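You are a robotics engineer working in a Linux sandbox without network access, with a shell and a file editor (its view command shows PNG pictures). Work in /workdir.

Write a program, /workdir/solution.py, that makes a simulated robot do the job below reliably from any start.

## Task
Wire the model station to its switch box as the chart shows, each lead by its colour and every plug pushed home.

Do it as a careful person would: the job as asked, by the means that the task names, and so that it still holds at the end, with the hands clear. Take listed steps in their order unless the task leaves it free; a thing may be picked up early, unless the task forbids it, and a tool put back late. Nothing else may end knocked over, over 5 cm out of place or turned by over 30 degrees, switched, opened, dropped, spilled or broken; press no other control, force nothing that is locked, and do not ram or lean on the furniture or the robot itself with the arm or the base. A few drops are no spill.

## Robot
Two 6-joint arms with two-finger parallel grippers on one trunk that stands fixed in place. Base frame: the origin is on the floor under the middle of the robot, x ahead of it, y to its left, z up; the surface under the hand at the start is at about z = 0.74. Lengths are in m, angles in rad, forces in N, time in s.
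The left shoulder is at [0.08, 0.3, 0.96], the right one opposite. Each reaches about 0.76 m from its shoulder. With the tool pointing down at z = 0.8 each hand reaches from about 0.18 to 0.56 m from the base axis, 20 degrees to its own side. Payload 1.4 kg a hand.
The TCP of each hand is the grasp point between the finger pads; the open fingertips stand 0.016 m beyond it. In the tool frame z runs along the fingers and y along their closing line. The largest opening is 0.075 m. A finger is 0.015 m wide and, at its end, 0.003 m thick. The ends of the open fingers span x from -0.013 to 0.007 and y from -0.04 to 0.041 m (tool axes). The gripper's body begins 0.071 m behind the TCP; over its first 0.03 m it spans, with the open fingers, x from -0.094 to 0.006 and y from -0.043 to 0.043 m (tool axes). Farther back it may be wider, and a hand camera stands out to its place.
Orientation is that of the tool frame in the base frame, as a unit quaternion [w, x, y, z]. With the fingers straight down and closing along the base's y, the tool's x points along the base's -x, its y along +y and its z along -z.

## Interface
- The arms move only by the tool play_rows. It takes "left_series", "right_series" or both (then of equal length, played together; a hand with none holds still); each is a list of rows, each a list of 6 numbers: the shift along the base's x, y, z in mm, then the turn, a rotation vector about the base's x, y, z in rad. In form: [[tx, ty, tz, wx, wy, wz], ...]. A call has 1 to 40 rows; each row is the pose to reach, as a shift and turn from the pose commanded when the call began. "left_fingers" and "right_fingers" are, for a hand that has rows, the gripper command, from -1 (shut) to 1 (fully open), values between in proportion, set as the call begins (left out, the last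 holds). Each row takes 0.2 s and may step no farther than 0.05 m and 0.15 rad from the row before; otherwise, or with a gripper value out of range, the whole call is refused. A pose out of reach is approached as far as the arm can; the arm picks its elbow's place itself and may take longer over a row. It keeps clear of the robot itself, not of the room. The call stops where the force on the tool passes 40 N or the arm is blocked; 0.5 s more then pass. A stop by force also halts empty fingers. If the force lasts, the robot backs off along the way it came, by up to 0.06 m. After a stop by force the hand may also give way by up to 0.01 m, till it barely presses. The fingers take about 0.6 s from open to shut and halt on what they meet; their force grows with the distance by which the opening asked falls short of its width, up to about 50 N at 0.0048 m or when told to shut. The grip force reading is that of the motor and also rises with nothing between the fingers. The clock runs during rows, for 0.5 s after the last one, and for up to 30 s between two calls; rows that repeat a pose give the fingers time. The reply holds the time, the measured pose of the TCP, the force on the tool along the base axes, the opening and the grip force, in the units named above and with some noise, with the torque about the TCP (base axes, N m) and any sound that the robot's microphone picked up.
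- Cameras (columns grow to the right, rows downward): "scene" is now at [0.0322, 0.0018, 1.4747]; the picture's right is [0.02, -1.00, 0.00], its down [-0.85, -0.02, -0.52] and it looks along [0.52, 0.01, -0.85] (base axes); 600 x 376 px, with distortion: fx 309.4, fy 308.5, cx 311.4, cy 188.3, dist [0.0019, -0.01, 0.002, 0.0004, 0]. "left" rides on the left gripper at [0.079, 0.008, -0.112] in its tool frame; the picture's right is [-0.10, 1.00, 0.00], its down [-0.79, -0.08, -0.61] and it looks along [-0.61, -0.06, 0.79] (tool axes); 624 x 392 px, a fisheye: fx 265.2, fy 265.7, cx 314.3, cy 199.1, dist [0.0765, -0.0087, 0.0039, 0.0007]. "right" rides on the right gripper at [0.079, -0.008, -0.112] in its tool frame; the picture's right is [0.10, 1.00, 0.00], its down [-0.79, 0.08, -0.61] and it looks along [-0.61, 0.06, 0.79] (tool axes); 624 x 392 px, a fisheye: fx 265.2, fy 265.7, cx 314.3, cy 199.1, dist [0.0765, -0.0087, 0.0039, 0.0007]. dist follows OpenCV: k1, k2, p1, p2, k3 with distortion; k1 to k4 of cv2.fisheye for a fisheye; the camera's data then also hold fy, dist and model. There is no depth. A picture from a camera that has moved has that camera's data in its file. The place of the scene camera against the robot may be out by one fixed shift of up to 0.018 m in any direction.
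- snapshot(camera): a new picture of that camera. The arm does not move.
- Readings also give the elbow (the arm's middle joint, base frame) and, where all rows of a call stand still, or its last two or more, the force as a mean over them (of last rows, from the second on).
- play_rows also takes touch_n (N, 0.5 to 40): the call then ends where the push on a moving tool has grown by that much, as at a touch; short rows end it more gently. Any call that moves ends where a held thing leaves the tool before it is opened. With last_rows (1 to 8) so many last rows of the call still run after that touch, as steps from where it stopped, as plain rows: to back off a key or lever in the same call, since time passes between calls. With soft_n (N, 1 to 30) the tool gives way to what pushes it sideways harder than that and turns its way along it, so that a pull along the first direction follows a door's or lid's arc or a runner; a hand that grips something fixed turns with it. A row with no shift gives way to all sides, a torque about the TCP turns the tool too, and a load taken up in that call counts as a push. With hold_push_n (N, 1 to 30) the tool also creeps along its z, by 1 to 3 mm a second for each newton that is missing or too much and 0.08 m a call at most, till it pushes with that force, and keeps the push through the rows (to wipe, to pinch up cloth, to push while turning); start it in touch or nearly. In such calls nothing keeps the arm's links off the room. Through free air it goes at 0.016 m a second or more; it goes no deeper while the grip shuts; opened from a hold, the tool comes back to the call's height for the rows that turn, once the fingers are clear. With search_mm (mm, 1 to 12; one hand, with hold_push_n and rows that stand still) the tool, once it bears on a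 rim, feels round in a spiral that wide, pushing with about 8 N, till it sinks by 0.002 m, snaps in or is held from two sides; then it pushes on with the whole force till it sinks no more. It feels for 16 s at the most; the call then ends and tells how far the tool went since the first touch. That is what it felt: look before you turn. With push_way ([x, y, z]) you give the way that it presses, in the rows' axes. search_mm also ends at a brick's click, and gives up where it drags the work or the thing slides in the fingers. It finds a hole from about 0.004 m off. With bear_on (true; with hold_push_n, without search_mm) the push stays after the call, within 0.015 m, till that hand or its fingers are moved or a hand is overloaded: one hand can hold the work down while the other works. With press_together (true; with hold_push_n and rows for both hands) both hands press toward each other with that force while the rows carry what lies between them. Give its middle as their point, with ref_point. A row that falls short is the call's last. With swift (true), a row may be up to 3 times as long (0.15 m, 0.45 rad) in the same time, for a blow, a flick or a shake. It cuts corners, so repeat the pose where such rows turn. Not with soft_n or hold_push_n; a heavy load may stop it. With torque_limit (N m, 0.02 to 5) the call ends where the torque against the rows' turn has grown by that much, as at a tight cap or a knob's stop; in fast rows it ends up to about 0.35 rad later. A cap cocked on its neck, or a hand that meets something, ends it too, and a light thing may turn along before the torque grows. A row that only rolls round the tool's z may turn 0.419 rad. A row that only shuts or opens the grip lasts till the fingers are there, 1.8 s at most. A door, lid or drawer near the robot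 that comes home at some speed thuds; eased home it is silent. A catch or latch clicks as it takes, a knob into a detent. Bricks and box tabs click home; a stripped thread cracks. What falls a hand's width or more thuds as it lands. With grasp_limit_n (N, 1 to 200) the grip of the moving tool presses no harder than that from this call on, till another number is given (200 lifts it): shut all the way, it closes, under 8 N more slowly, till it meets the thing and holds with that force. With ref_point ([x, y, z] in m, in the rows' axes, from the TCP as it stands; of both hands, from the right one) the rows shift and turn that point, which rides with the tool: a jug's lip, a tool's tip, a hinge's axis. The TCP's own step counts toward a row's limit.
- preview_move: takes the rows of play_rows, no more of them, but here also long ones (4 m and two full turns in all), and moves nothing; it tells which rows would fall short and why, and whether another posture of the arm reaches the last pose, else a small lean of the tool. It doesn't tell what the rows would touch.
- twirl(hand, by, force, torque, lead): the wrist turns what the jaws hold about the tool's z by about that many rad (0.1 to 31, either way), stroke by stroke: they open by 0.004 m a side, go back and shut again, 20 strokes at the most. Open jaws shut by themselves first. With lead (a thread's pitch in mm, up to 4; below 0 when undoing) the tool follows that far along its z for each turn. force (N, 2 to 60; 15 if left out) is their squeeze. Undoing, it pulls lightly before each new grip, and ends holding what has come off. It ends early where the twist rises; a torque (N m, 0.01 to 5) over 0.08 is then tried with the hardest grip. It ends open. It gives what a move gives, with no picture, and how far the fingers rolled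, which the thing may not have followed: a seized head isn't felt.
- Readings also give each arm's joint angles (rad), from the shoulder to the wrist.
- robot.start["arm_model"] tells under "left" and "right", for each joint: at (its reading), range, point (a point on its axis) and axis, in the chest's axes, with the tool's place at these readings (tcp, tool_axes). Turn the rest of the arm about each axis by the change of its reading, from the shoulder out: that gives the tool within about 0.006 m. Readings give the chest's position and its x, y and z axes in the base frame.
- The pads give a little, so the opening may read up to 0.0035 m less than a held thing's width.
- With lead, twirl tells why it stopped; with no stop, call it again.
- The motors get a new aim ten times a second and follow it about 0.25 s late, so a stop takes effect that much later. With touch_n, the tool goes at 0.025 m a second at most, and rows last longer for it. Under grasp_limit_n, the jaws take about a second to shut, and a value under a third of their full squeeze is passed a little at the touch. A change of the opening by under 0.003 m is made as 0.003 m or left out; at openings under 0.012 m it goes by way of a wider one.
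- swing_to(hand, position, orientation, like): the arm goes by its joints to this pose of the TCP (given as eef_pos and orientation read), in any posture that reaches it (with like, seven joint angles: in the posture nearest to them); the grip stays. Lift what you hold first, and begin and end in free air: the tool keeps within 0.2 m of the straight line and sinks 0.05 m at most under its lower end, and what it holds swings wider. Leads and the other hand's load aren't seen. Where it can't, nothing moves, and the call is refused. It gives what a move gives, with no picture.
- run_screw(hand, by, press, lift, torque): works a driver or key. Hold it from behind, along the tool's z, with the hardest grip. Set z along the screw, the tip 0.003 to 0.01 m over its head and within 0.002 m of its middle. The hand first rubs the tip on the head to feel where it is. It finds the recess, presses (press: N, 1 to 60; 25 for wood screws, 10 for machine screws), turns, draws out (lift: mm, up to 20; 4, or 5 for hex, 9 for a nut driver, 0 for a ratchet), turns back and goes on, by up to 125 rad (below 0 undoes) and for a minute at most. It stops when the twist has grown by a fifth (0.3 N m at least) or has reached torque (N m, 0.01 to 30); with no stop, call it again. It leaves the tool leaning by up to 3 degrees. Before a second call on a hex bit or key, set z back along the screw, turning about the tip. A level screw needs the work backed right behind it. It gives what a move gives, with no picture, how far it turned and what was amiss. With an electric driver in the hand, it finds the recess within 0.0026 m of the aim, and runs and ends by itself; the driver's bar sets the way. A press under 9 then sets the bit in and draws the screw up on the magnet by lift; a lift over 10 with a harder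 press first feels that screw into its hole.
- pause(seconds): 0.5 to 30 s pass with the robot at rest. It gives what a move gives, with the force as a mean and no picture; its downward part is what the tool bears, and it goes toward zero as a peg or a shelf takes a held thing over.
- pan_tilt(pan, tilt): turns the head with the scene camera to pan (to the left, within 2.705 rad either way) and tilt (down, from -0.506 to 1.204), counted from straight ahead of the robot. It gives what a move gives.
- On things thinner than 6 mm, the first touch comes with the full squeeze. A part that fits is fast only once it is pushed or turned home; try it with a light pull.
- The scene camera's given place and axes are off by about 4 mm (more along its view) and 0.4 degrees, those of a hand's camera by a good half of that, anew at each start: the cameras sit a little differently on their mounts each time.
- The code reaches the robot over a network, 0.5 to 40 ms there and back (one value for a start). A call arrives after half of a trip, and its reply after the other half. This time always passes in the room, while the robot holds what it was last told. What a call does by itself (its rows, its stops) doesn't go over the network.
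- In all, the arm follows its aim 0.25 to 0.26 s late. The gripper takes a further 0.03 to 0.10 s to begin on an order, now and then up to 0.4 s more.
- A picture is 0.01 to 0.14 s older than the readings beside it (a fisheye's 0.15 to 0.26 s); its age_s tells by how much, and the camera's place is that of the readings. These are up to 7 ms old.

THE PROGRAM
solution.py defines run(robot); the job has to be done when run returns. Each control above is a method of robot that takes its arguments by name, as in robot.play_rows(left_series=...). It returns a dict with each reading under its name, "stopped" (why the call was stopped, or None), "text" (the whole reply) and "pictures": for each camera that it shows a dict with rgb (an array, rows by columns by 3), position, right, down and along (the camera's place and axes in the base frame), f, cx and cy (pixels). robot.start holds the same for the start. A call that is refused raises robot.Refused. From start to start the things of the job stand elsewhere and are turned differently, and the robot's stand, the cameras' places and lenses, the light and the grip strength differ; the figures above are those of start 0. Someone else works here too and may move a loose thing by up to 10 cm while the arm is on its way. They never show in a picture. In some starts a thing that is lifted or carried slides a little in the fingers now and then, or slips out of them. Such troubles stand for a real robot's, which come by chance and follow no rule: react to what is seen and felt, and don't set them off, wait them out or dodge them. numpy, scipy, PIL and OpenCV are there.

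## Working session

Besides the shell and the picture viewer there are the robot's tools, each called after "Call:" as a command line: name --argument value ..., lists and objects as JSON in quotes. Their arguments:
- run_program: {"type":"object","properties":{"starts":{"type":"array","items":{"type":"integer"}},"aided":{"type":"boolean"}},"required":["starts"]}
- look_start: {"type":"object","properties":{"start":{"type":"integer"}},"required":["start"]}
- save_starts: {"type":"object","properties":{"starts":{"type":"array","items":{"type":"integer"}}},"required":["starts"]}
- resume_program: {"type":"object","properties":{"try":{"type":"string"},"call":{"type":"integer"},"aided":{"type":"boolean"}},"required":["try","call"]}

Start 0 reads:
time_s: 0.0
left_eef_pos: [0.3054, 0.3004, 1.0301]
left_orientation: [-0.003, 0.0, 1.0, -0.003]
left_force: [0.0, 0.1, -0.2]
left_ft_torque: [0.01, 0.01, 0.01]
left_finger_gap: 0.075
left_grip_force: 0.1
left_joint angles: [-0.003, 0.086, 0.0, 1.538, 1.524, 1.566, -0.003]
left_elbow: [0.103, 0.2999, 1.2229]
right_eef_pos: [0.2502, -0.1104, 1.031]
right_orientation: [0.001, -0.002, 1.0, -0.002]
right_force: [0.8, -0.3, 0.8]
right_ft_torque: [0.01, 0.0, 0.0]
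right_finger_gap: 0.075
right_grip_force: 0.0
right_joint angles: [0.682, 0.131, 0.0, 1.484, 1.529, 1.574, 0.679]
right_elbow: [0.1019, -0.2661, 1.2221]
chest position: [0.0, -0.0001, 0.96]
chest axes: [[1.0, 0.0, 0.0], [0.0, 1.0, 0.0], [0.0, 0.0, 1.0]]
head pan, tilt: [0.023, 1.023]
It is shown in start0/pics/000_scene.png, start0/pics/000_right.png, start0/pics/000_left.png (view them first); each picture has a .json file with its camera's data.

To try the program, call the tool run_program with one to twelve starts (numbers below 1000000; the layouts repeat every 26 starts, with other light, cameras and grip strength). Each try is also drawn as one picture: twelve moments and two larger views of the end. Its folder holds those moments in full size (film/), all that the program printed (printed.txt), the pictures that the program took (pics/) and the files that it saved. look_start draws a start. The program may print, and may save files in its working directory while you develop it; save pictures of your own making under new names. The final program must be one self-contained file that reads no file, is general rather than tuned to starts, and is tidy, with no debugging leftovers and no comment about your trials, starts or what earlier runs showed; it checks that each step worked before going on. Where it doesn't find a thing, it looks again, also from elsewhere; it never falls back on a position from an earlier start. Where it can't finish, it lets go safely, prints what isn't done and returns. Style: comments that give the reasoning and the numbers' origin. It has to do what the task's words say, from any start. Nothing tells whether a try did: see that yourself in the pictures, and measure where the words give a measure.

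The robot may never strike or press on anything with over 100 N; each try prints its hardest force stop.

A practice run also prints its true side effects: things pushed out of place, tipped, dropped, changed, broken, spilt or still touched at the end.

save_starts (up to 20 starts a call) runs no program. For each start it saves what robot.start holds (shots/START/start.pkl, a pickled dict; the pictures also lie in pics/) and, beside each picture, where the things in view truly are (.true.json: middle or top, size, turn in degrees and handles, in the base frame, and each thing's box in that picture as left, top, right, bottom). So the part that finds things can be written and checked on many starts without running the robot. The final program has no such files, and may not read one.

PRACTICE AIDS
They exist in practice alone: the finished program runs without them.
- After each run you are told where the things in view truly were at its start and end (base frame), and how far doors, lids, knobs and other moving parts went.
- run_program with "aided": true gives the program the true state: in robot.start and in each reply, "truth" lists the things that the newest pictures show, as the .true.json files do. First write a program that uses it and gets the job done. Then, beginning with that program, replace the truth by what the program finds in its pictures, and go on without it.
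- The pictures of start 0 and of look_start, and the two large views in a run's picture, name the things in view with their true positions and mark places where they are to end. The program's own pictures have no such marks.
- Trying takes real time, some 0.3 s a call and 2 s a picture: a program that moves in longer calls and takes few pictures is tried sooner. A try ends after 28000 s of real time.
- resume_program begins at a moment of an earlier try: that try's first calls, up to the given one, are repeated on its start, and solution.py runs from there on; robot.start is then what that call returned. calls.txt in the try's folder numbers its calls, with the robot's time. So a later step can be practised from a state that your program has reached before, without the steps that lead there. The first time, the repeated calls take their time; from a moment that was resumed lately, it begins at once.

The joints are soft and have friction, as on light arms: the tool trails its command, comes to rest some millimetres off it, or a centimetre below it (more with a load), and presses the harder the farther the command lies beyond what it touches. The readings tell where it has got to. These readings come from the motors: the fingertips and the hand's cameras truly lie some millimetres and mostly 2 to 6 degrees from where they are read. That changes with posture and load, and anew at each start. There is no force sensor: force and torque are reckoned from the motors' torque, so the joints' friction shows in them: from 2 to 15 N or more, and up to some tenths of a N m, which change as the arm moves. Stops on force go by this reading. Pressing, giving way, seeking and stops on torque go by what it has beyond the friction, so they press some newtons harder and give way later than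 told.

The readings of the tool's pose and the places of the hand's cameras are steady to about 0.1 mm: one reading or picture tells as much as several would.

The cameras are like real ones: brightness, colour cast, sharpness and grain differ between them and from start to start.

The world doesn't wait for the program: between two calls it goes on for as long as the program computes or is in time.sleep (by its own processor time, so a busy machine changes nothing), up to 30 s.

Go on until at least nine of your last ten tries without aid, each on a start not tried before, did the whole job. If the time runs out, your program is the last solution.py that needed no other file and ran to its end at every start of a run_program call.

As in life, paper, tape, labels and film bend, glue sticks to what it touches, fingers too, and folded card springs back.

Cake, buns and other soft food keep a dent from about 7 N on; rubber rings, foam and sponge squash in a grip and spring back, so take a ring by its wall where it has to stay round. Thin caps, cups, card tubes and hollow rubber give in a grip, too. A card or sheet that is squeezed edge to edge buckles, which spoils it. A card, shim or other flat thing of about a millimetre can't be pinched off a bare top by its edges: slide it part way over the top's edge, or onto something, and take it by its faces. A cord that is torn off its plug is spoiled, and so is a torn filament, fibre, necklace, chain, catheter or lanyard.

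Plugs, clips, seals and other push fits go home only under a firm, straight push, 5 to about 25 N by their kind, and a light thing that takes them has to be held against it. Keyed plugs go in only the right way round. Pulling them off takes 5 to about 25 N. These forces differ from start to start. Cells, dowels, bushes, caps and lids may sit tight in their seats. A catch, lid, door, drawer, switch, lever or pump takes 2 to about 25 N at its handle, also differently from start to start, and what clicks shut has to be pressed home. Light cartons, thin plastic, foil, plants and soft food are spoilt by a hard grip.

```bash
cd /workdir; ls -laR . | head -50; cat start0/pics/*.json
```

```text
.:
total 16
drwxr-xr-x  4 agent agent 4096 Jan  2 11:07 .
drwxr-xr-x 22 root  root  4096 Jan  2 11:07 ..
drwxr-xr-x  2 agent agent 4096 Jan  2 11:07 pics
drwxr-xr-x  3 agent agent 4096 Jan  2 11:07 start0

./pics:
total 8
drwxr-xr-x 2 agent agent 4096 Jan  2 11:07 .
drwxr-xr-x 4 agent agent 4096 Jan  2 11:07 ..

./start0:
total 12
drwxr-xr-x 3 agent agent 4096 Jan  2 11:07 .
drwxr-xr-x 4 agent agent 4096 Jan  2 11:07 ..
drwxr-xr-x 2 agent agent 4096 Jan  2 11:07 pics

./start0/pics:
total 1120
drwxr-xr-x 2 agent agent   4096 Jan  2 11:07 .
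drwxr-xr-x 3 agent agent   4096 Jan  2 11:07 ..
-rw-r--r-- 1 agent agent    276 Jan  1  1970 000_left.json
-rw-r--r-- 1 agent agent 396080 Jan  1  1970 000_left.png
-rw-r--r-- 1 agent agent    273 Jan  1  1970 000_right.json
-rw-r--r-- 1 agent agent 358821 Jan  1  1970 000_right.png
-rw-r--r-- 1 agent agent    271 Jan  1  1970 000_scene.json
-rw-r--r-- 1 agent agent 367018 Jan  1  1970 000_scene.png
{"position": [0.2267, 0.3079, 1.1429], "right": [0.0966, 0.9953, -0.0056], "down": [0.7902, -0.0733, 0.6084], "along": [0.6052, -0.0632, -0.7935], "f": 265.2, "cx": 314.3, "cy": 199.1, "fy": 265.7, "dist": [0.0765, -0.0087, 0.0039, 0.0007], "model": "fisheye", "age_s": 0.234}{"position": [0.171, -0.1179, 1.1427], "right": [-0.1015, 0.9948, -0.0033], "down": [0.7859, 0.0823, 0.6129], "along": [0.61, 0.0596, -0.7901], "f": 265.2, "cx": 314.3, "cy": 199.1, "fy": 265.7, "dist": [0.0765, -0.0087, 0.0039, 0.0007], "model": "fisheye", "age_s": 0.187}{"position": [0.0322, 0.0018, 1.4747], "right": [0.023, -0.9997, 0.0], "down": [-0.8535, -0.0196, -0.5208], "along": [0.5206, 0.012, -0.8537], "f": 309.4, "cx": 311.4, "cy": 188.3, "fy": 308.5, "dist": [0.0019, -0.01, 0.002, 0.0004, 0], "model": "radial", "age_s": 0.133}
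```

View /workdir/start0/pics/000_scene.png

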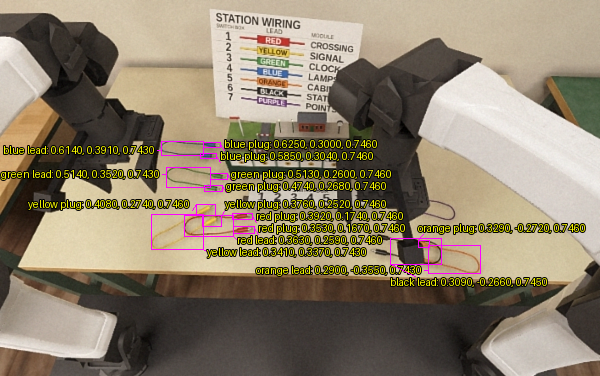

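View /workdir/start0/pics/000_right.png

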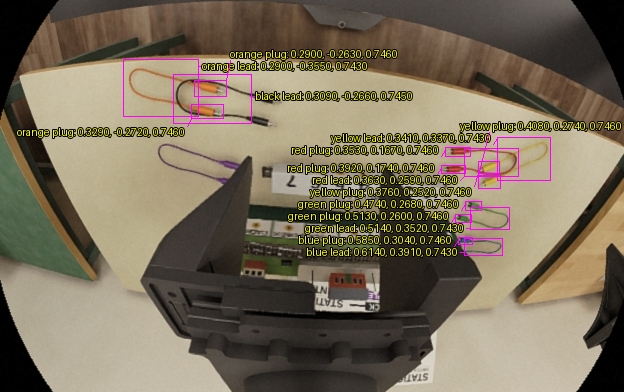

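View /workdir/start0/pics/000_left.png

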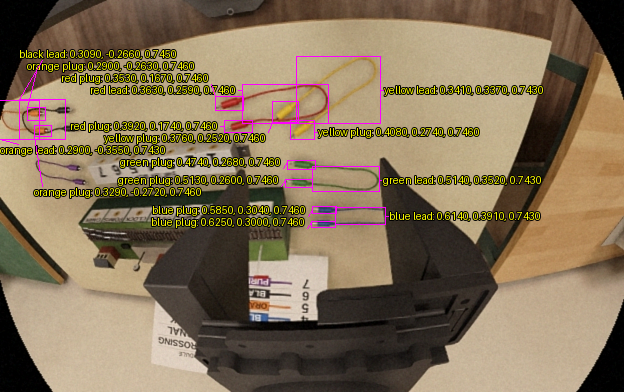

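Call:
save_starts --starts '[0,1,2,3,4,5,6,7,8,9,10,11,12]'

```text
shots/0: start.pkl, pics/000_scene.true.json, pics/000_right.true.json, pics/000_left.true.json
shots/1: start.pkl, pics/000_scene.true.json, pics/000_right.true.json, pics/000_left.true.json
shots/2: start.pkl, pics/000_scene.true.json, pics/000_right.true.json, pics/000_left.true.json
shots/3: start.pkl, pics/000_scene.true.json, pics/000_right.true.json, pics/000_left.true.json
shots/4: start.pkl, pics/000_scene.true.json, pics/000_right.true.json, pics/000_left.true.json
shots/5: start.pkl, pics/000_scene.true.json, pics/000_right.true.json, pics/000_left.true.json
shots/6: start.pkl, pics/000_scene.true.json, pics/000_right.true.json, pics/000_left.true.json
shots/7: start.pkl, pics/000_scene.true.json, pics/000_right.true.json, pics/000_left.true.json
shots/8: start.pkl, pics/000_scene.true.json, pics/000_right.true.json, pics/000_left.true.json
shots/9: start.pkl, pics/000_scene.true.json, pics/000_right.true.json, pics/000_left.true.json
shots/10: start.pkl, pics/000_scene.true.json, pics/000_right.true.json, pics/000_left.true.json
shots/11: start.pkl, pics/000_scene.true.json, pics/000_right.true.json, pics/000_left.true.json
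shots/12: start.pkl, pics/000_scene.true.json, pics/000_right.true.json, pics/000_left.true.json
```

```bash
cd /workdir; nproc; free -g; python3 -c "import cv2, scipy, numpy, PIL, sys; print(cv2.__version__, scipy.__version__, numpy.__version__, PIL.__version__, sys.version)"; pip list 2>/dev/null | head -80; fc-list | head
```

```text
2
               total        used        free      shared  buff/cache   available
Mem:               3           0           3           0           0           3
Swap:              0           0           0
4.12.0 1.16.1 2.3.5 12.3.0 3.13.15 (main, Aug  5 2026, 12:25:43) [GCC 15.3.0]bash: fc-list: command not found
```

Call:
save_starts --starts '[13,14,15,16,17,18,19,20,21,22,23,24,25]'

```text
shots/13: start.pkl, pics/000_scene.true.json, pics/000_right.true.json, pics/000_left.true.json
shots/14: start.pkl, pics/000_scene.true.json, pics/000_right.true.json, pics/000_left.true.json
shots/15: start.pkl, pics/000_scene.true.json, pics/000_right.true.json, pics/000_left.true.json
shots/16: start.pkl, pics/000_scene.true.json, pics/000_right.true.json, pics/000_left.true.json
shots/17: start.pkl, pics/000_scene.true.json, pics/000_right.true.json, pics/000_left.true.json
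shots/18: start.pkl, pics/000_scene.true.json, pics/000_right.true.json, pics/000_left.true.json
shots/19: start.pkl, pics/000_scene.true.json, pics/000_right.true.json, pics/000_left.true.json
shots/20: start.pkl, pics/000_scene.true.json, pics/000_right.true.json, pics/000_left.true.json
shots/21: start.pkl, pics/000_scene.true.json, pics/000_right.true.json, pics/000_left.true.json
shots/22: start.pkl, pics/000_scene.true.json, pics/000_right.true.json, pics/000_left.true.json
shots/23: start.pkl, pics/000_scene.true.json, pics/000_right.true.json, pics/000_left.true.json
shots/24: start.pkl, pics/000_scene.true.json, pics/000_right.true.json, pics/000_left.true.json
shots/25: start.pkl, pics/000_scene.true.json, pics/000_right.true.json, pics/000_left.true.json
```

```bash
cd /workdir; ls -R shots/0; cat shots/0/pics/000_scene.true.json; echo; cat shots/0/pics/000_right.true.json; echo; python3 -c "
import pickle
d=pickle.load(open('shots/0/start.pkl','rb'))
for k,v in d.items():
    if k=='pictures':
        for c,p in v.items(): print(c,{a:(b if a!='rgb' else b.shape) for a,b in p.items()})
    else: print(k,':',v)
"
```

```text
shots/0:
pics
start.pkl

shots/0/pics:
000_left.json
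000_left.png
000_left.true.json
000_right.json
000_right.png
000_right.true.json
000_scene.json
000_scene.png
000_scene.true.json
{"time_s": 0.0, "things": [{"name": "red lead", "centre": [0.363, 0.259, 0.746], "corners": [[0.343, 0.31, 0.745], [0.349, 0.189, 0.746], [0.387, 0.196, 0.746], [0.376, 0.312, 0.745]], "top_z": 0.751, "box": [184, 215, 233, 236]}, {"name": "red plug", "centre": [0.353, 0.167, 0.746], "size": [0.012, 0.012, 0.05], "yaw": 11.0, "tilt": 90, "foot_top_z": [0.739, 0.753], "box": [233, 226, 254, 233]}, {"name": "red plug", "centre": [0.392, 0.174, 0.746], "size": [0.012, 0.012, 0.05], "yaw": 11.0, "tilt": 90, "foot_top_z": [0.739, 0.753], "box": [232, 213, 252, 219]}, {"name": "yellow lead", "centre": [0.341, 0.337, 0.743], "corners": [[0.3, 0.376, 0.742], [0.363, 0.271, 0.746], [0.395, 0.293, 0.746], [0.322, 0.391, 0.742]], "top_z": 0.746, "box": [151, 214, 203, 249]}, {"name": "yellow plug", "centre": [0.376, 0.252, 0.746], "size": [0.012, 0.012, 0.05], "yaw": 36.0, "tilt": 90, "foot_top_z": [0.74, 0.753], "box": [202, 215, 221, 226]}, {"name": "yellow plug", "centre": [0.408, 0.274, 0.746], "size": [0.012, 0.012, 0.05], "yaw": -153.0, "tilt": 90, "foot_top_z": [0.74, 0.752], "box": [196, 204, 215, 215]}, {"name": "green lead", "centre": [0.514, 0.352, 0.743], "corners": [[0.48, 0.291, 0.746], [0.519, 0.282, 0.746], [0.538, 0.4, 0.742], [0.513, 0.406, 0.742]], "top_z": 0.746, "box": [166, 167, 210, 187]}, {"name": "green plug", "centre": [0.474, 0.268, 0.746], "size": [0.012, 0.012, 0.05], "yaw": 160.0, "tilt": 90, "foot_top_z": [0.74, 0.752], "box": [204, 185, 222, 191]}, {"name": "green plug", "centre": [0.513, 0.26, 0.746], "size": [0.012, 0.012, 0.05], "yaw": 161.0, "tilt": 90, "foot_top_z": [0.74, 0.753], "box": [210, 173, 227, 179]}, {"name":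 "blue lead", "centre": [0.614, 0.391, 0.743], "corners": [[0.588, 0.327, 0.746], [0.627, 0.323, 0.746], [0.631, 0.446, 0.742], [0.608, 0.448, 0.742]], "top_z": 0.746, "box": [161, 141, 203, 155]}, {"name": "blue plug", "centre": [0.585, 0.304, 0.746], "size": [0.012, 0.012, 0.05], "yaw": -2.0, "tilt": 90, "foot_top_z": [0.74, 0.753], "box": [200, 153, 216, 158]}, {"name": "blue plug", "centre": [0.625, 0.3, 0.746], "size": [0.012, 0.012, 0.05], "yaw": 23.0, "tilt": 90, "foot_top_z": [0.74, 0.752], "box": [203, 142, 220, 147]}, {"name": "orange lead", "centre": [0.29, -0.355, 0.743], "corners": [[0.262, -0.401, 0.742], [0.294, -0.406, 0.742], [0.324, -0.294, 0.746], [0.285, -0.285, 0.746]], "top_z": 0.746, "box": [428, 245, 480, 273]}, {"name": "orange plug", "centre": [0.29, -0.263, 0.746], "size": [0.012, 0.012, 0.05], "yaw": 156.0, "tilt": 90, "foot_top_z": [0.74, 0.752]}, {"name": "orange plug", "centre": [0.329, -0.272, 0.746], "size": [0.012, 0.012, 0.05], "yaw": -8.0, "tilt": 90, "foot_top_z": [0.74, 0.753], "box": [418, 240, 429, 247]}, {"name": "black lead", "centre": [0.309, -0.266, 0.745], "corners": [[0.282, -0.309, 0.748], [0.324, -0.315, 0.747], [0.338, -0.204, 0.746], [0.299, -0.197, 0.746]], "top_z": 0.749, "box": [390, 238, 441, 264]}]}
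{"time_s": 0.0, "things": [{"name": "red lead", "centre": [0.363, 0.259, 0.746], "corners": [[0.343, 0.31, 0.745], [0.349, 0.189, 0.746], [0.387, 0.196, 0.746], [0.376, 0.312, 0.745]], "top_z": 0.751, "box": [464, 148, 518, 176]}, {"name": "red plug", "centre": [0.353, 0.167, 0.746], "size": [0.012, 0.012, 0.05], "yaw": 11.0, "tilt": 90, "foot_top_z": [0.739, 0.753], "box": [445, 147, 470, 156]}, {"name": "red plug", "centre": [0.392, 0.174, 0.746], "size": [0.012, 0.012, 0.05], "yaw": 11.0, "tilt": 90, "foot_top_z": [0.739, 0.753], "box": [441, 165, 465, 173]}, {"name": "yellow lead", "centre": [0.341, 0.337, 0.743], "corners": [[0.3, 0.376, 0.742], [0.363, 0.271, 0.746], [0.395, 0.293, 0.746], [0.322, 0.391, 0.742]], "top_z": 0.746, "box": [497, 137, 550, 180]}, {"name": "yellow plug", "centre": [0.376, 0.252, 0.746], "size": [0.012, 0.012, 0.05], "yaw": 36.0, "tilt": 90, "foot_top_z": [0.74, 0.753], "box": [478, 161, 499, 173]}, {"name": "yellow plug", "centre": [0.408, 0.274, 0.746], "size": [0.012, 0.012, 0.05], "yaw": -153.0, "tilt": 90, "foot_top_z": [0.74, 0.752], "box": [478, 175, 500, 188]}, {"name": "green lead", "centre": [0.514, 0.352, 0.743], "corners": [[0.48, 0.291, 0.746], [0.519, 0.282, 0.746], [0.538, 0.4, 0.742], [0.513, 0.406, 0.742]], "top_z": 0.746, "box": [470, 207, 509, 229]}, {"name": "green plug", "centre": [0.474, 0.268, 0.746], "size": [0.012, 0.012, 0.05], "yaw": 160.0, "tilt": 90, "foot_top_z": [0.74, 0.752], "box": [465, 201, 481, 210]}, {"name": "green plug", "centre": [0.513, 0.26, 0.746], "size": [0.012, 0.012, 0.05], "yaw": 161.0, "tilt": 90, "foot_top_z": [0.74, 0.753], "box": [455, 214, 471, 222]}, {"name": "blue lead", "centre": [0.614, 0.391, 0.743], "corners": [[0.588, 0.327, 0.746], [0.627, 0.323, 0.746], [0.631, 0.446, 0.742], [0.608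, 0.448, 0.742]], "top_z": 0.746, "box": [464, 238, 502, 255]}, {"name": "blue plug", "centre": [0.585, 0.304, 0.746], "size": [0.012, 0.012, 0.05], "yaw": -2.0, "tilt": 90, "foot_top_z": [0.74, 0.753], "box": [458, 237, 472, 244]}, {"name": "blue plug", "centre": [0.625, 0.3, 0.746], "size": [0.012, 0.012, 0.05], "yaw": 23.0, "tilt": 90, "foot_top_z": [0.74, 0.752]}, {"name": "orange lead", "centre": [0.29, -0.355, 0.743], "corners": [[0.262, -0.401, 0.742], [0.294, -0.406, 0.742], [0.324, -0.294, 0.746], [0.285, -0.285, 0.746]], "top_z": 0.746, "box": [123, 59, 198, 116]}, {"name": "orange plug", "centre": [0.29, -0.263, 0.746], "size": [0.012, 0.012, 0.05], "yaw": 156.0, "tilt": 90, "foot_top_z": [0.74, 0.752], "box": [194, 80, 226, 96]}, {"name": "orange plug", "centre": [0.329, -0.272, 0.746], "size": [0.012, 0.012, 0.05], "yaw": -8.0, "tilt": 90, "foot_top_z": [0.74, 0.753], "box": [191, 104, 223, 118]}, {"name": "black lead", "centre": [0.309, -0.266, 0.745], "corners": [[0.282, -0.309, 0.748], [0.324, -0.315, 0.747], [0.338, -0.204, 0.746], [0.299, -0.197, 0.746]], "top_z": 0.749, "box": [173, 74, 251, 123]}]}
stopped : None
text : time_s: 0.0
left_eef_pos: [0.3054, 0.3004, 1.0301]
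left_orientation: [-0.003, 0.0, 1.0, -0.003]
left_force: [0.0, 0.1, -0.2]
left_ft_torque: [0.01, 0.01, 0.01]
left_finger_gap: 0.075
left_grip_force: 0.1
left_joint angles: [-0.003, 0.086, 0.0, 1.538, 1.524, 1.566, -0.003]
left_elbow: [0.103, 0.2999, 1.2229]
right_eef_pos: [0.2502, -0.1104, 1.031]
right_orientation: [0.001, -0.002, 1.0, -0.002]
right_force: [0.8, -0.3, 0.8]
right_ft_torque: [0.01, 0.0, 0.0]
right_finger_gap: 0.075
right_grip_force: 0.0
right_joint angles: [0.682, 0.131, 0.0, 1.484, 1.529, 1.574, 0.679]
right_elbow: [0.1019, -0.2661, 1.2221]
chest position: [0.0, -0.0001, 0.96]
chest axes: [[1.0, 0.0, 0.0], [0.0, 1.0, 0.0], [0.0, 0.0, 1.0]]
head pan, tilt: [0.023, 1.023]
time_s : 0.0
left_eef_pos : [0.3054, 0.3004, 1.0301]
left_orientation : [-0.003, 0.0, 1.0, -0.003]
left_force : [0.0, 0.1, -0.2]
left_ft_torque : [0.01, 0.01, 0.01]
left_finger_gap : 0.075
left_grip_force : 0.1
left_joint angles : [-0.003, 0.086, 0.0, 1.538, 1.524, 1.566, -0.003]
left_elbow : [0.103, 0.2999, 1.2229]
right_eef_pos : [0.2502, -0.1104, 1.031]
right_orientation : [0.001, -0.002, 1.0, -0.002]
right_force : [0.8, -0.3, 0.8]
right_ft_torque : [0.01, 0.0, 0.0]
right_finger_gap : 0.075
right_grip_force : 0.0
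right_joint angles : [0.682, 0.131, 0.0, 1.484, 1.529, 1.574, 0.679]
right_elbow : [0.1019, -0.2661, 1.2221]
chest position : [0.0, -0.0001, 0.96]
chest axes : [[1.0, 0.0, 0.0], [0.0, 1.0, 0.0], [0.0, 0.0, 1.0]]
head pan, tilt : [0.023, 1.023]
scene {'position': array([0.0322, 0.0018, 1.4747]), 'right': array([ 0.023 , -0.9997,  0.    ]), 'down': array([-0.8535, -0.0196, -0.5208]), 'along': array([ 0.5206,  0.012 , -0.8537]), 'f': 309.4, 'cx': 311.4, 'cy': 188.3, 'fy': 308.5, 'dist': array([ 0.0019, -0.01  ,  0.002 ,  0.0004,  0.    ]), 'model': 'radial', 'age_s': 0.133, 'rgb': (376, 600, 3)}
right {'position': array([ 0.171 , -0.1179,  1.1427]), 'right': array([-0.1015,  0.9948, -0.0033]), 'down': array([0.7859, 0.0823, 0.6129]), 'along': array([ 0.61  ,  0.0596, -0.7901]), 'f': 265.2, 'cx': 314.3, 'cy': 199.1, 'fy': 265.7, 'dist': array([ 0.0765, -0.0087,  0.0039,  0.0007]), 'model': 'fisheye', 'age_s': 0.187, 'rgb': (392, 624, 3)}
left {'position': array([0.2267, 0.3079, 1.1429]), 'right': array([ 0.0966,  0.9953, -0.0056]), 'down': array([ 0.7902, -0.0733,  0.6084]), 'along': array([ 0.6052, -0.0632, -0.7935]), 'f': 265.2, 'cx': 314.3, 'cy': 199.1, 'fy': 265.7, 'dist': array([ 0.0765, -0.0087,  0.0039,  0.0007]), 'model': 'fisheye', 'age_s': 0.234, 'rgb': (392, 624, 3)}
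arm_model : {'left': {'at': [-0.00384, 0.08622, 0.0, 1.53711, 1.52332, 1.56556, -0.00401], 'range': [[-2.58309, 3.01942], [-1.53589, 2.05949], [0.0, 0.0], [0.03491, 3.05433], [-1.53589, 1.53589], [0.03491, 3.10669], [-2.05949, 2.05949]], 'point': [[0.06, 0.3, -0.0409], [0.08, 0.3001, 0.0], [0.08, 0.3001, 0.0], [0.1027, 0.3001, 0.263], [0.3505, 0.3011, 0.3101], [0.3896, 0.3012, 0.2359], [0.35, 0.3009, 0.2008]], 'axis': [[0.0, 0.0, -1.0], [-0.0038, 1.0, 0.0], [0.0, 0.0, 0.0], [-0.0038, 1.0, 0.0], [-0.0038, 1.0, 0.0], [1.0, 0.0038, -0.005], [0.005, 0.0052, 1.0]], 'slides': [False, False, False, False, False, False, False], 'tcp': [0.3053, 0.3002, 0.07], 'tool_axes': [[-1.0, 0.0002, 0.005], [0.0001, 1.0, -0.0052], [-0.005, -0.0052, -1.0]]}, 'right': {'at': [0.68277, 0.13038, 0.0, 1.48301, 1.52926, 1.57446, 0.67981], 'range': [[-2.58309, 3.01942], [-1.53589, 2.05949], [0.0, 0.0], [0.03491, 3.05433], [-1.53589, 1.53589], [0.03491, 3.10669], [-2.05949, 2.05949]], 'point': [[0.06, -0.3, -0.0409], [0.0755, -0.2874, 0.0], [0.0755, -0.2874, 0.0], [0.1021, -0.2657, 0.2618], [0.294, -0.1096, 0.3113], [0.3246, -0.0848, 0.2372], [0.294, -0.1098, 0.202]], 'axis': [[0.0, 0.0, 1.0], [-0.631, 0.7758, 0.0], [0.0, 0.0, 0.0], [-0.631, 0.7758, 0.0], [-0.631, 0.7758, 0.0], [-0.7758, -0.631, 0.0011], [0.0014, -0.0035, -1.0]], 'slides': [False, False, False, False, False, False, False], 'tcp': [0.2502, -0.1104, 0.0709], 'tool_axes': [[-1.0, -0.0031, -0.0014], [-0.0031, 1.0, -0.0035], [0.0014, -0.0035, -1.0]]}}
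```

```bash
cd /workdir; mkdir -p v; cat > mont.py <<'E'
import sys, cv2, numpy as np
def mont(files, out, cols=2, scale=1.0, crop=None, labels=None):
    ims=[]
    for i,f in enumerate(files):
        im=cv2.imread(f) if isinstance(f,str) else f
        if crop: im=im[crop[1]:crop[3],crop[0]:crop[2]]
        if scale!=1: im=cv2.resize(im,None,fx=scale,fy=scale,interpolation=cv2.INTER_CUBIC if scale>1 else cv2.INTER_AREA)
        im=im.copy()
        if labels: cv2.putText(im,str(labels[i]),(3,14),0,0.5,(0,255,255),1)
        ims.append(im)
    h=max(i.shape[0] for i in ims); w=max(i.shape[1] for i in ims)
    rows=(len(ims)+cols-1)//cols
    M=np.zeros((rows*h,cols*w,3),np.uint8)
    for k,im in enumerate(ims):
        M[k//cols*h:k//cols*h+im.shape[0],k%cols*w:k%cols*w+im.shape[1]]=im
    cv2.imwrite(out,M)
E
python3 -c "
from mont import *
mont([f'shots/{i}/pics/000_scene.png' for i in range(12)],'v/a.png',3,labels=range(12))
mont([f'shots/{i}/pics/000_scene.png' for i in range(12,26)],'v/b.png',3,labels=range(12,26))
"
```

```text
(no output)
```

View /workdir/v/a.png

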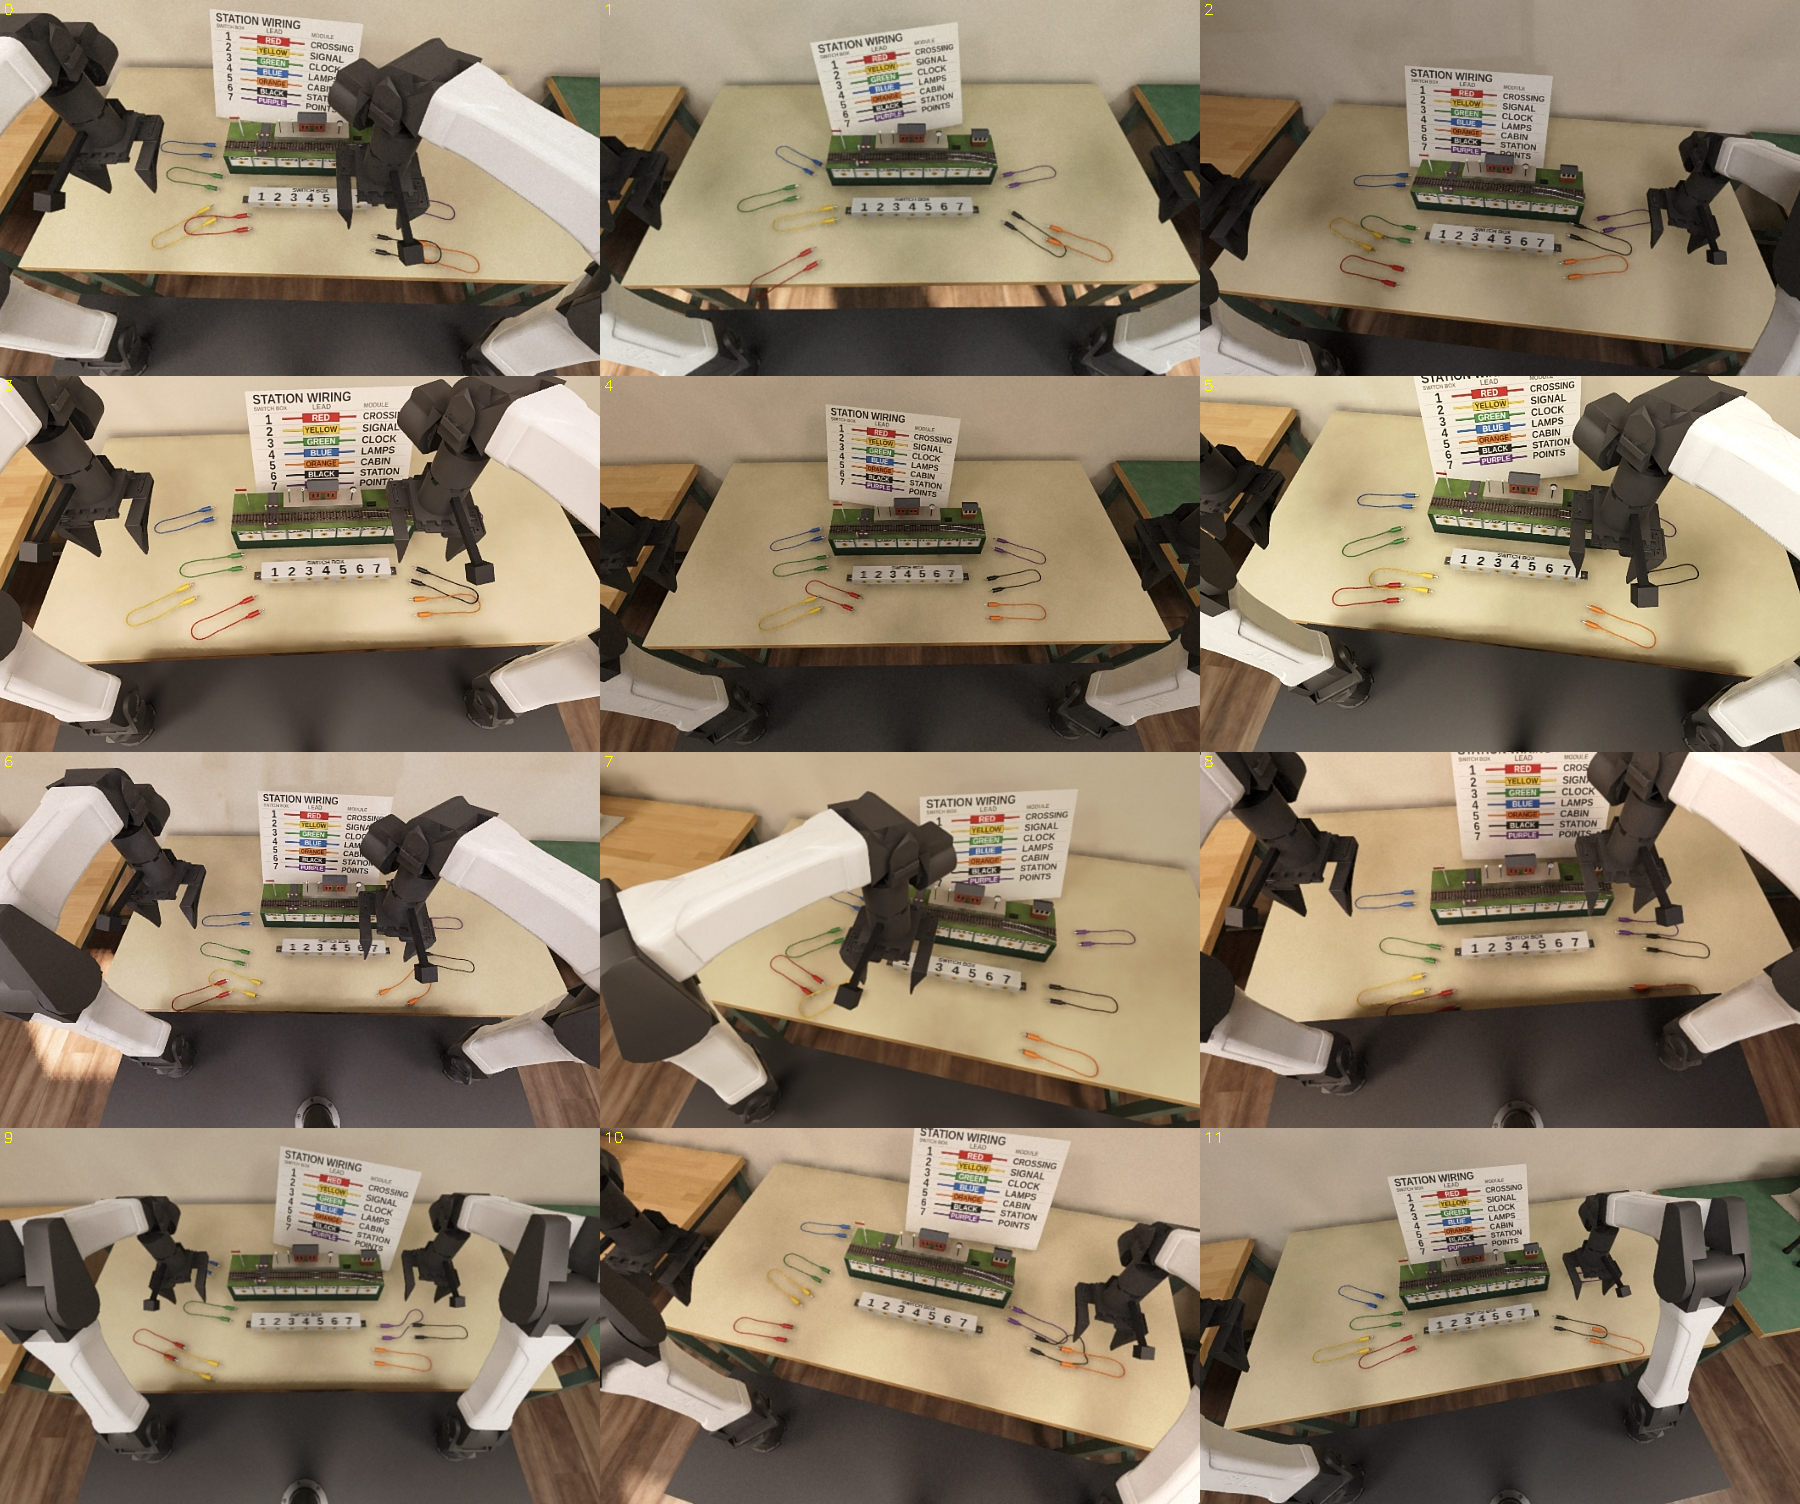

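View /workdir/v/b.png

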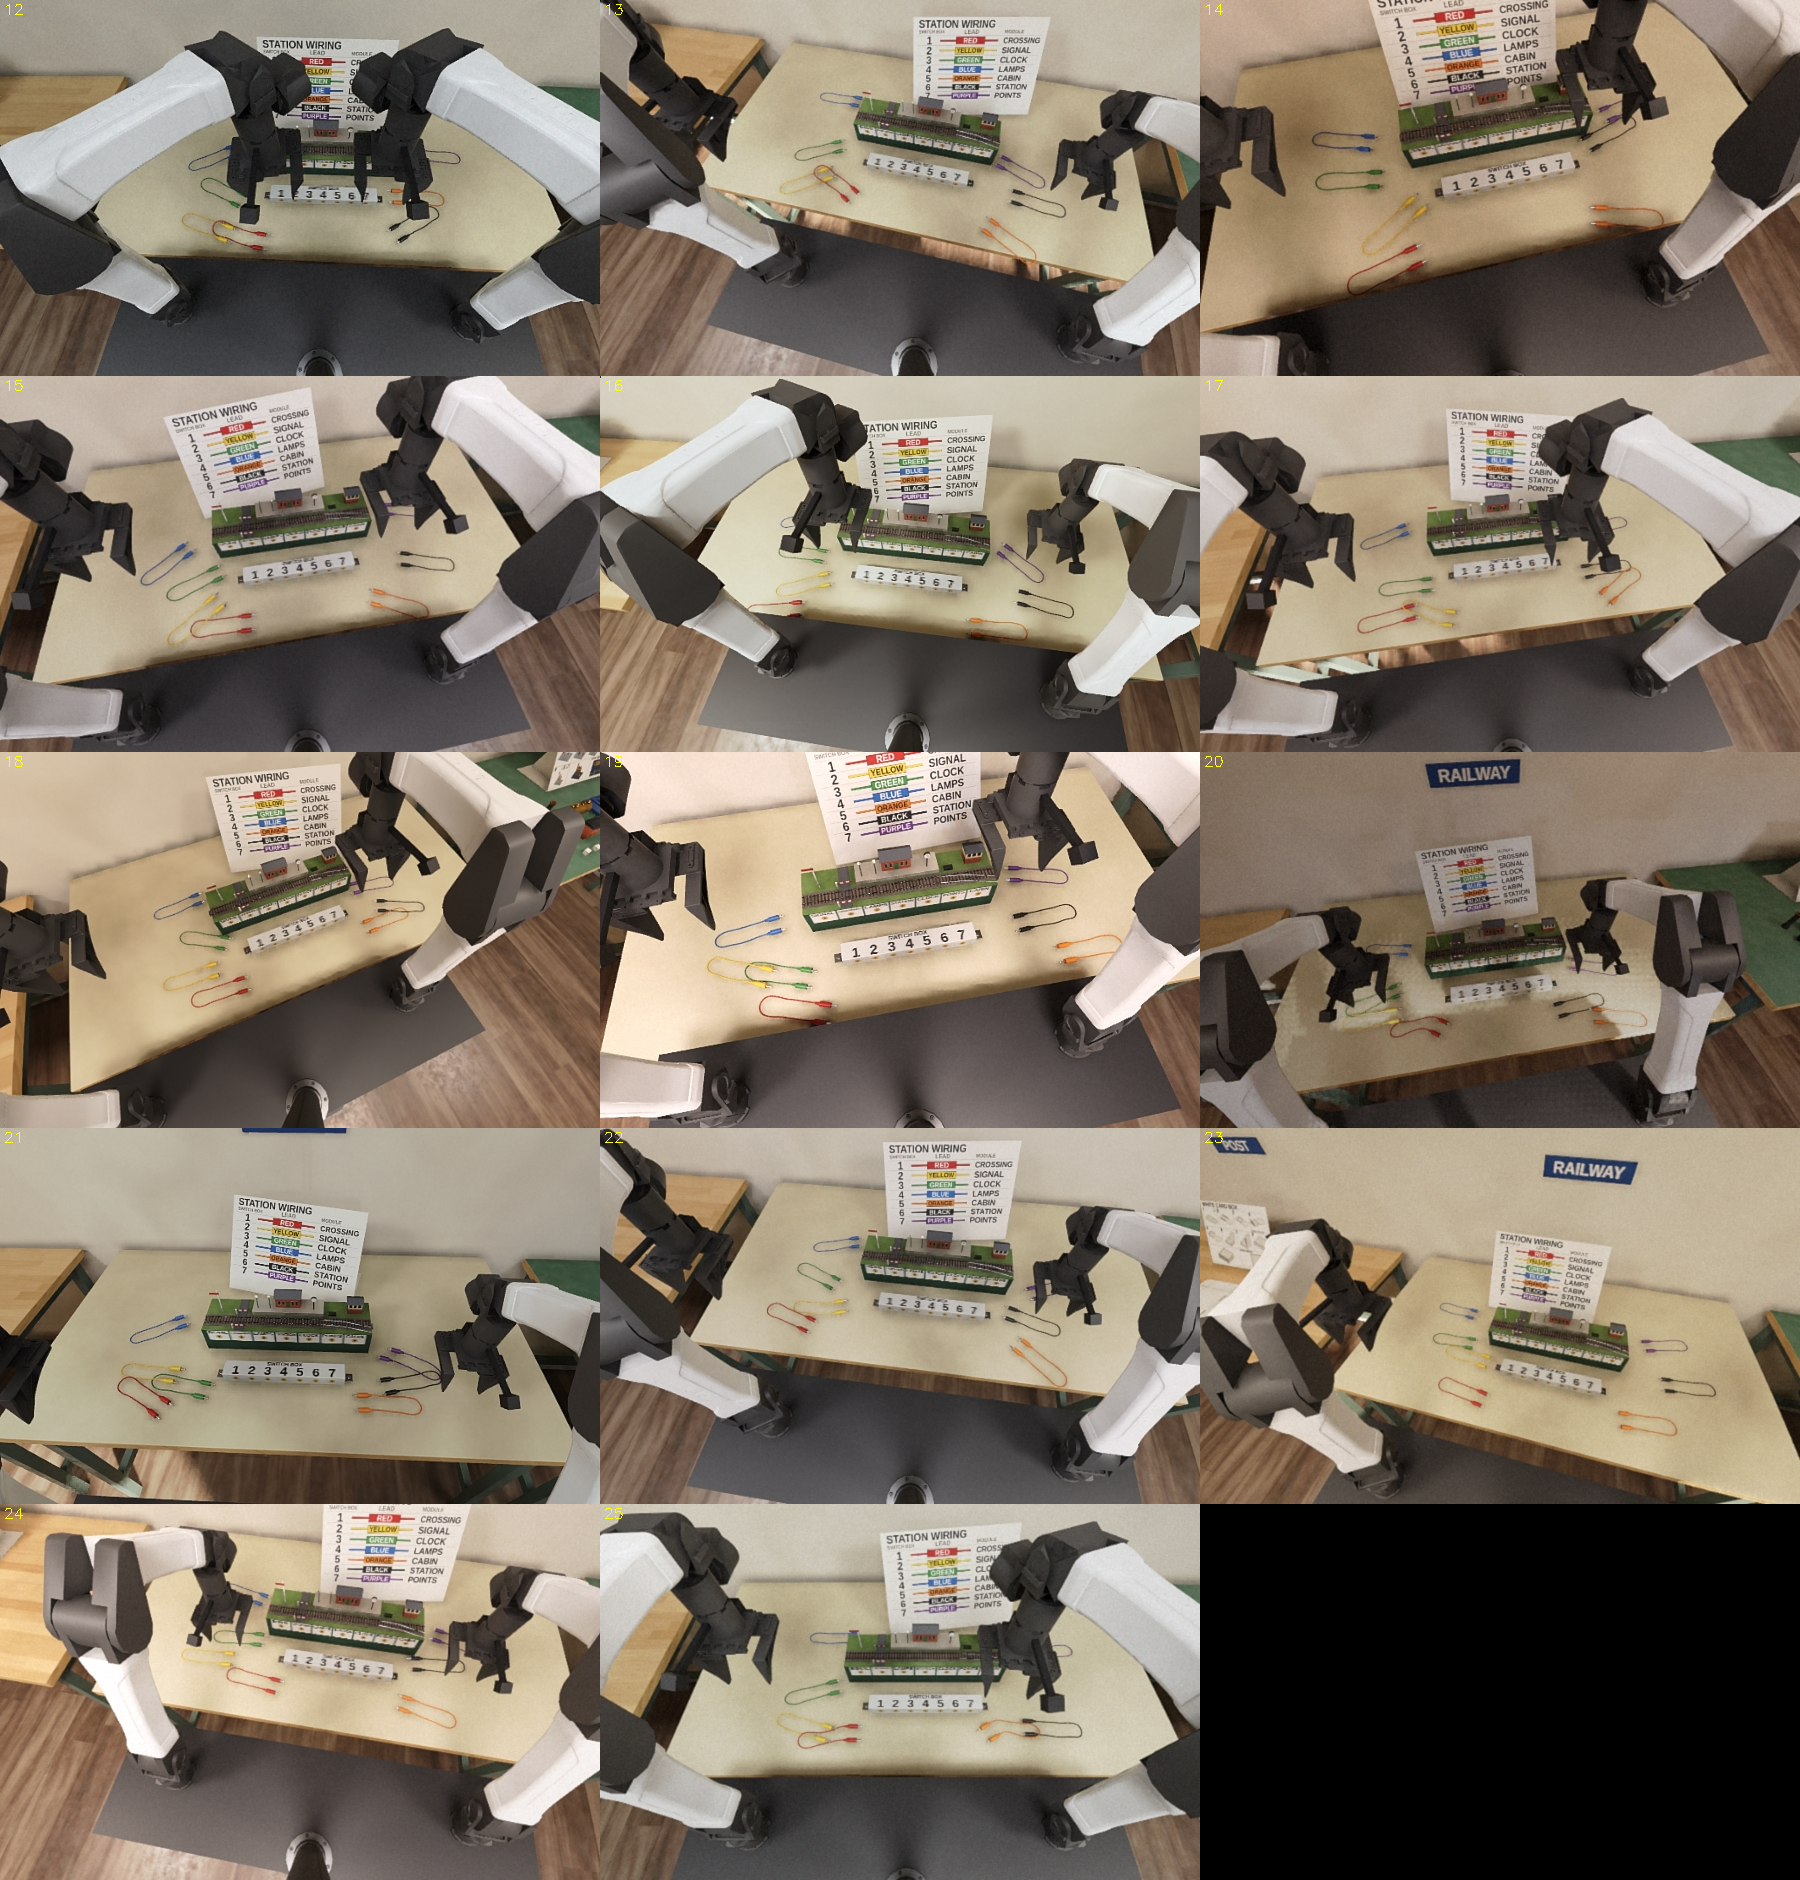

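```bash
cd /workdir; python3 -c "
from mont import *
mont(['shots/19/pics/000_scene.png'],'v/a.png',1,scale=4,crop=(170,70,470,240))
import json,glob
for i in range(26):
    names={}
    for c in ['scene','left','right']:
        for t in json.load(open(f'shots/{i}/pics/000_{c}.true.json'))['things']:
            if 'lead' not in t['name'] and 'plug' not in t['name']: names[t['name']+str(t.get('centre'))]=t
    if i in (1,4,19): print(i); [print('  ',v) for v in names.values()]
"
```

```text
1
4
19
```

View /workdir/v/a.png

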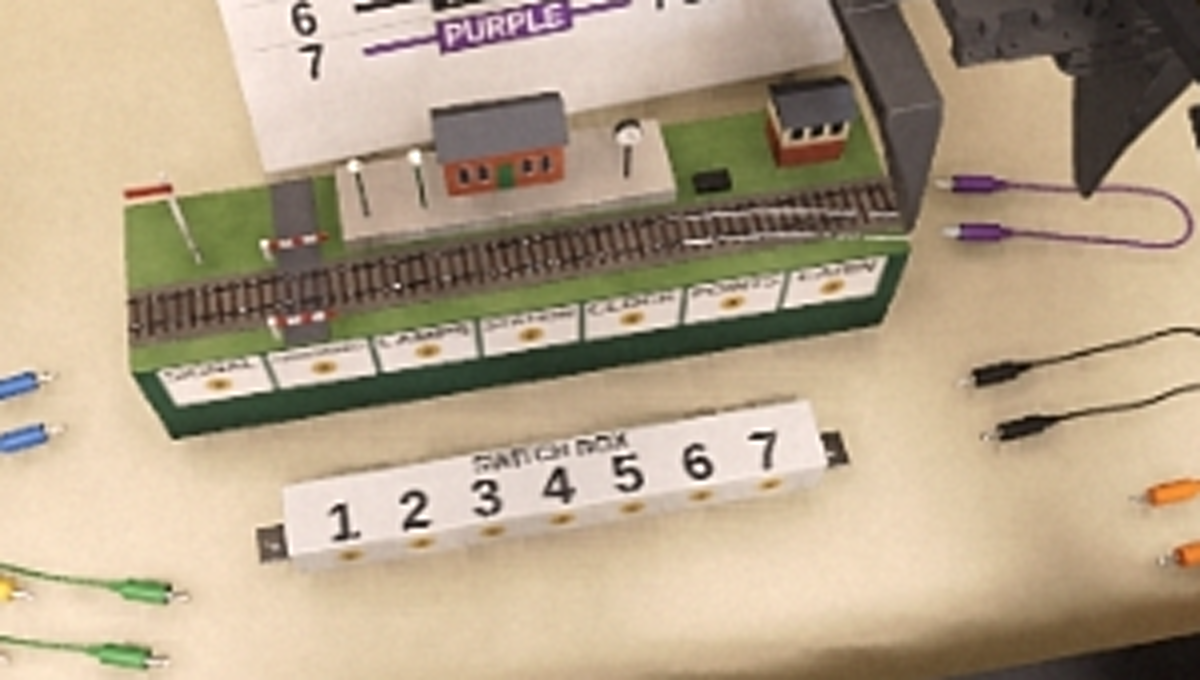

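Call:
look_start --start 4

```text
time_s: 0.0
left_eef_pos: [0.2641, 0.4598, 1.0313]
left_orientation: [0.004, -0.001, 1.0, 0.008]
left_force: [0.4, -0.3, 0.1]
left_ft_torque: [-0.01, 0.01, 0.0]
left_finger_gap: 0.0752
left_grip_force: 0.0
left_joint angles: [-0.567, 0.093, 0.0, 1.524, 1.511, 1.58, -0.565]
left_elbow: [0.097, 0.324, 1.2231]
right_eef_pos: [0.2604, -0.4643, 1.0339]
right_orientation: [0.004, 0.002, 1.0, -0.01]
right_force: [1.5, -0.8, -0.2]
right_ft_torque: [0.01, -0.03, 0.0]
right_finger_gap: 0.0752
right_grip_force: 0.2
right_joint angles: [-0.586, 0.091, 0.0, 1.515, 1.52, 1.583, -0.583]
right_elbow: [0.0971, -0.3242, 1.223]
chest position: [0.0001, 0.0001, 0.9599]
chest axes: [[1.0, 0.0004, 0.0], [-0.0004, 1.0, 0.0], [0.0, 0.0, 1.0]]
head pan, tilt: [-0.021, 1.004]
pictures: runs/003_start4/pics/000_scene.png, runs/003_start4/pics/000_right.png, runs/003_start4/pics/000_left.png
```

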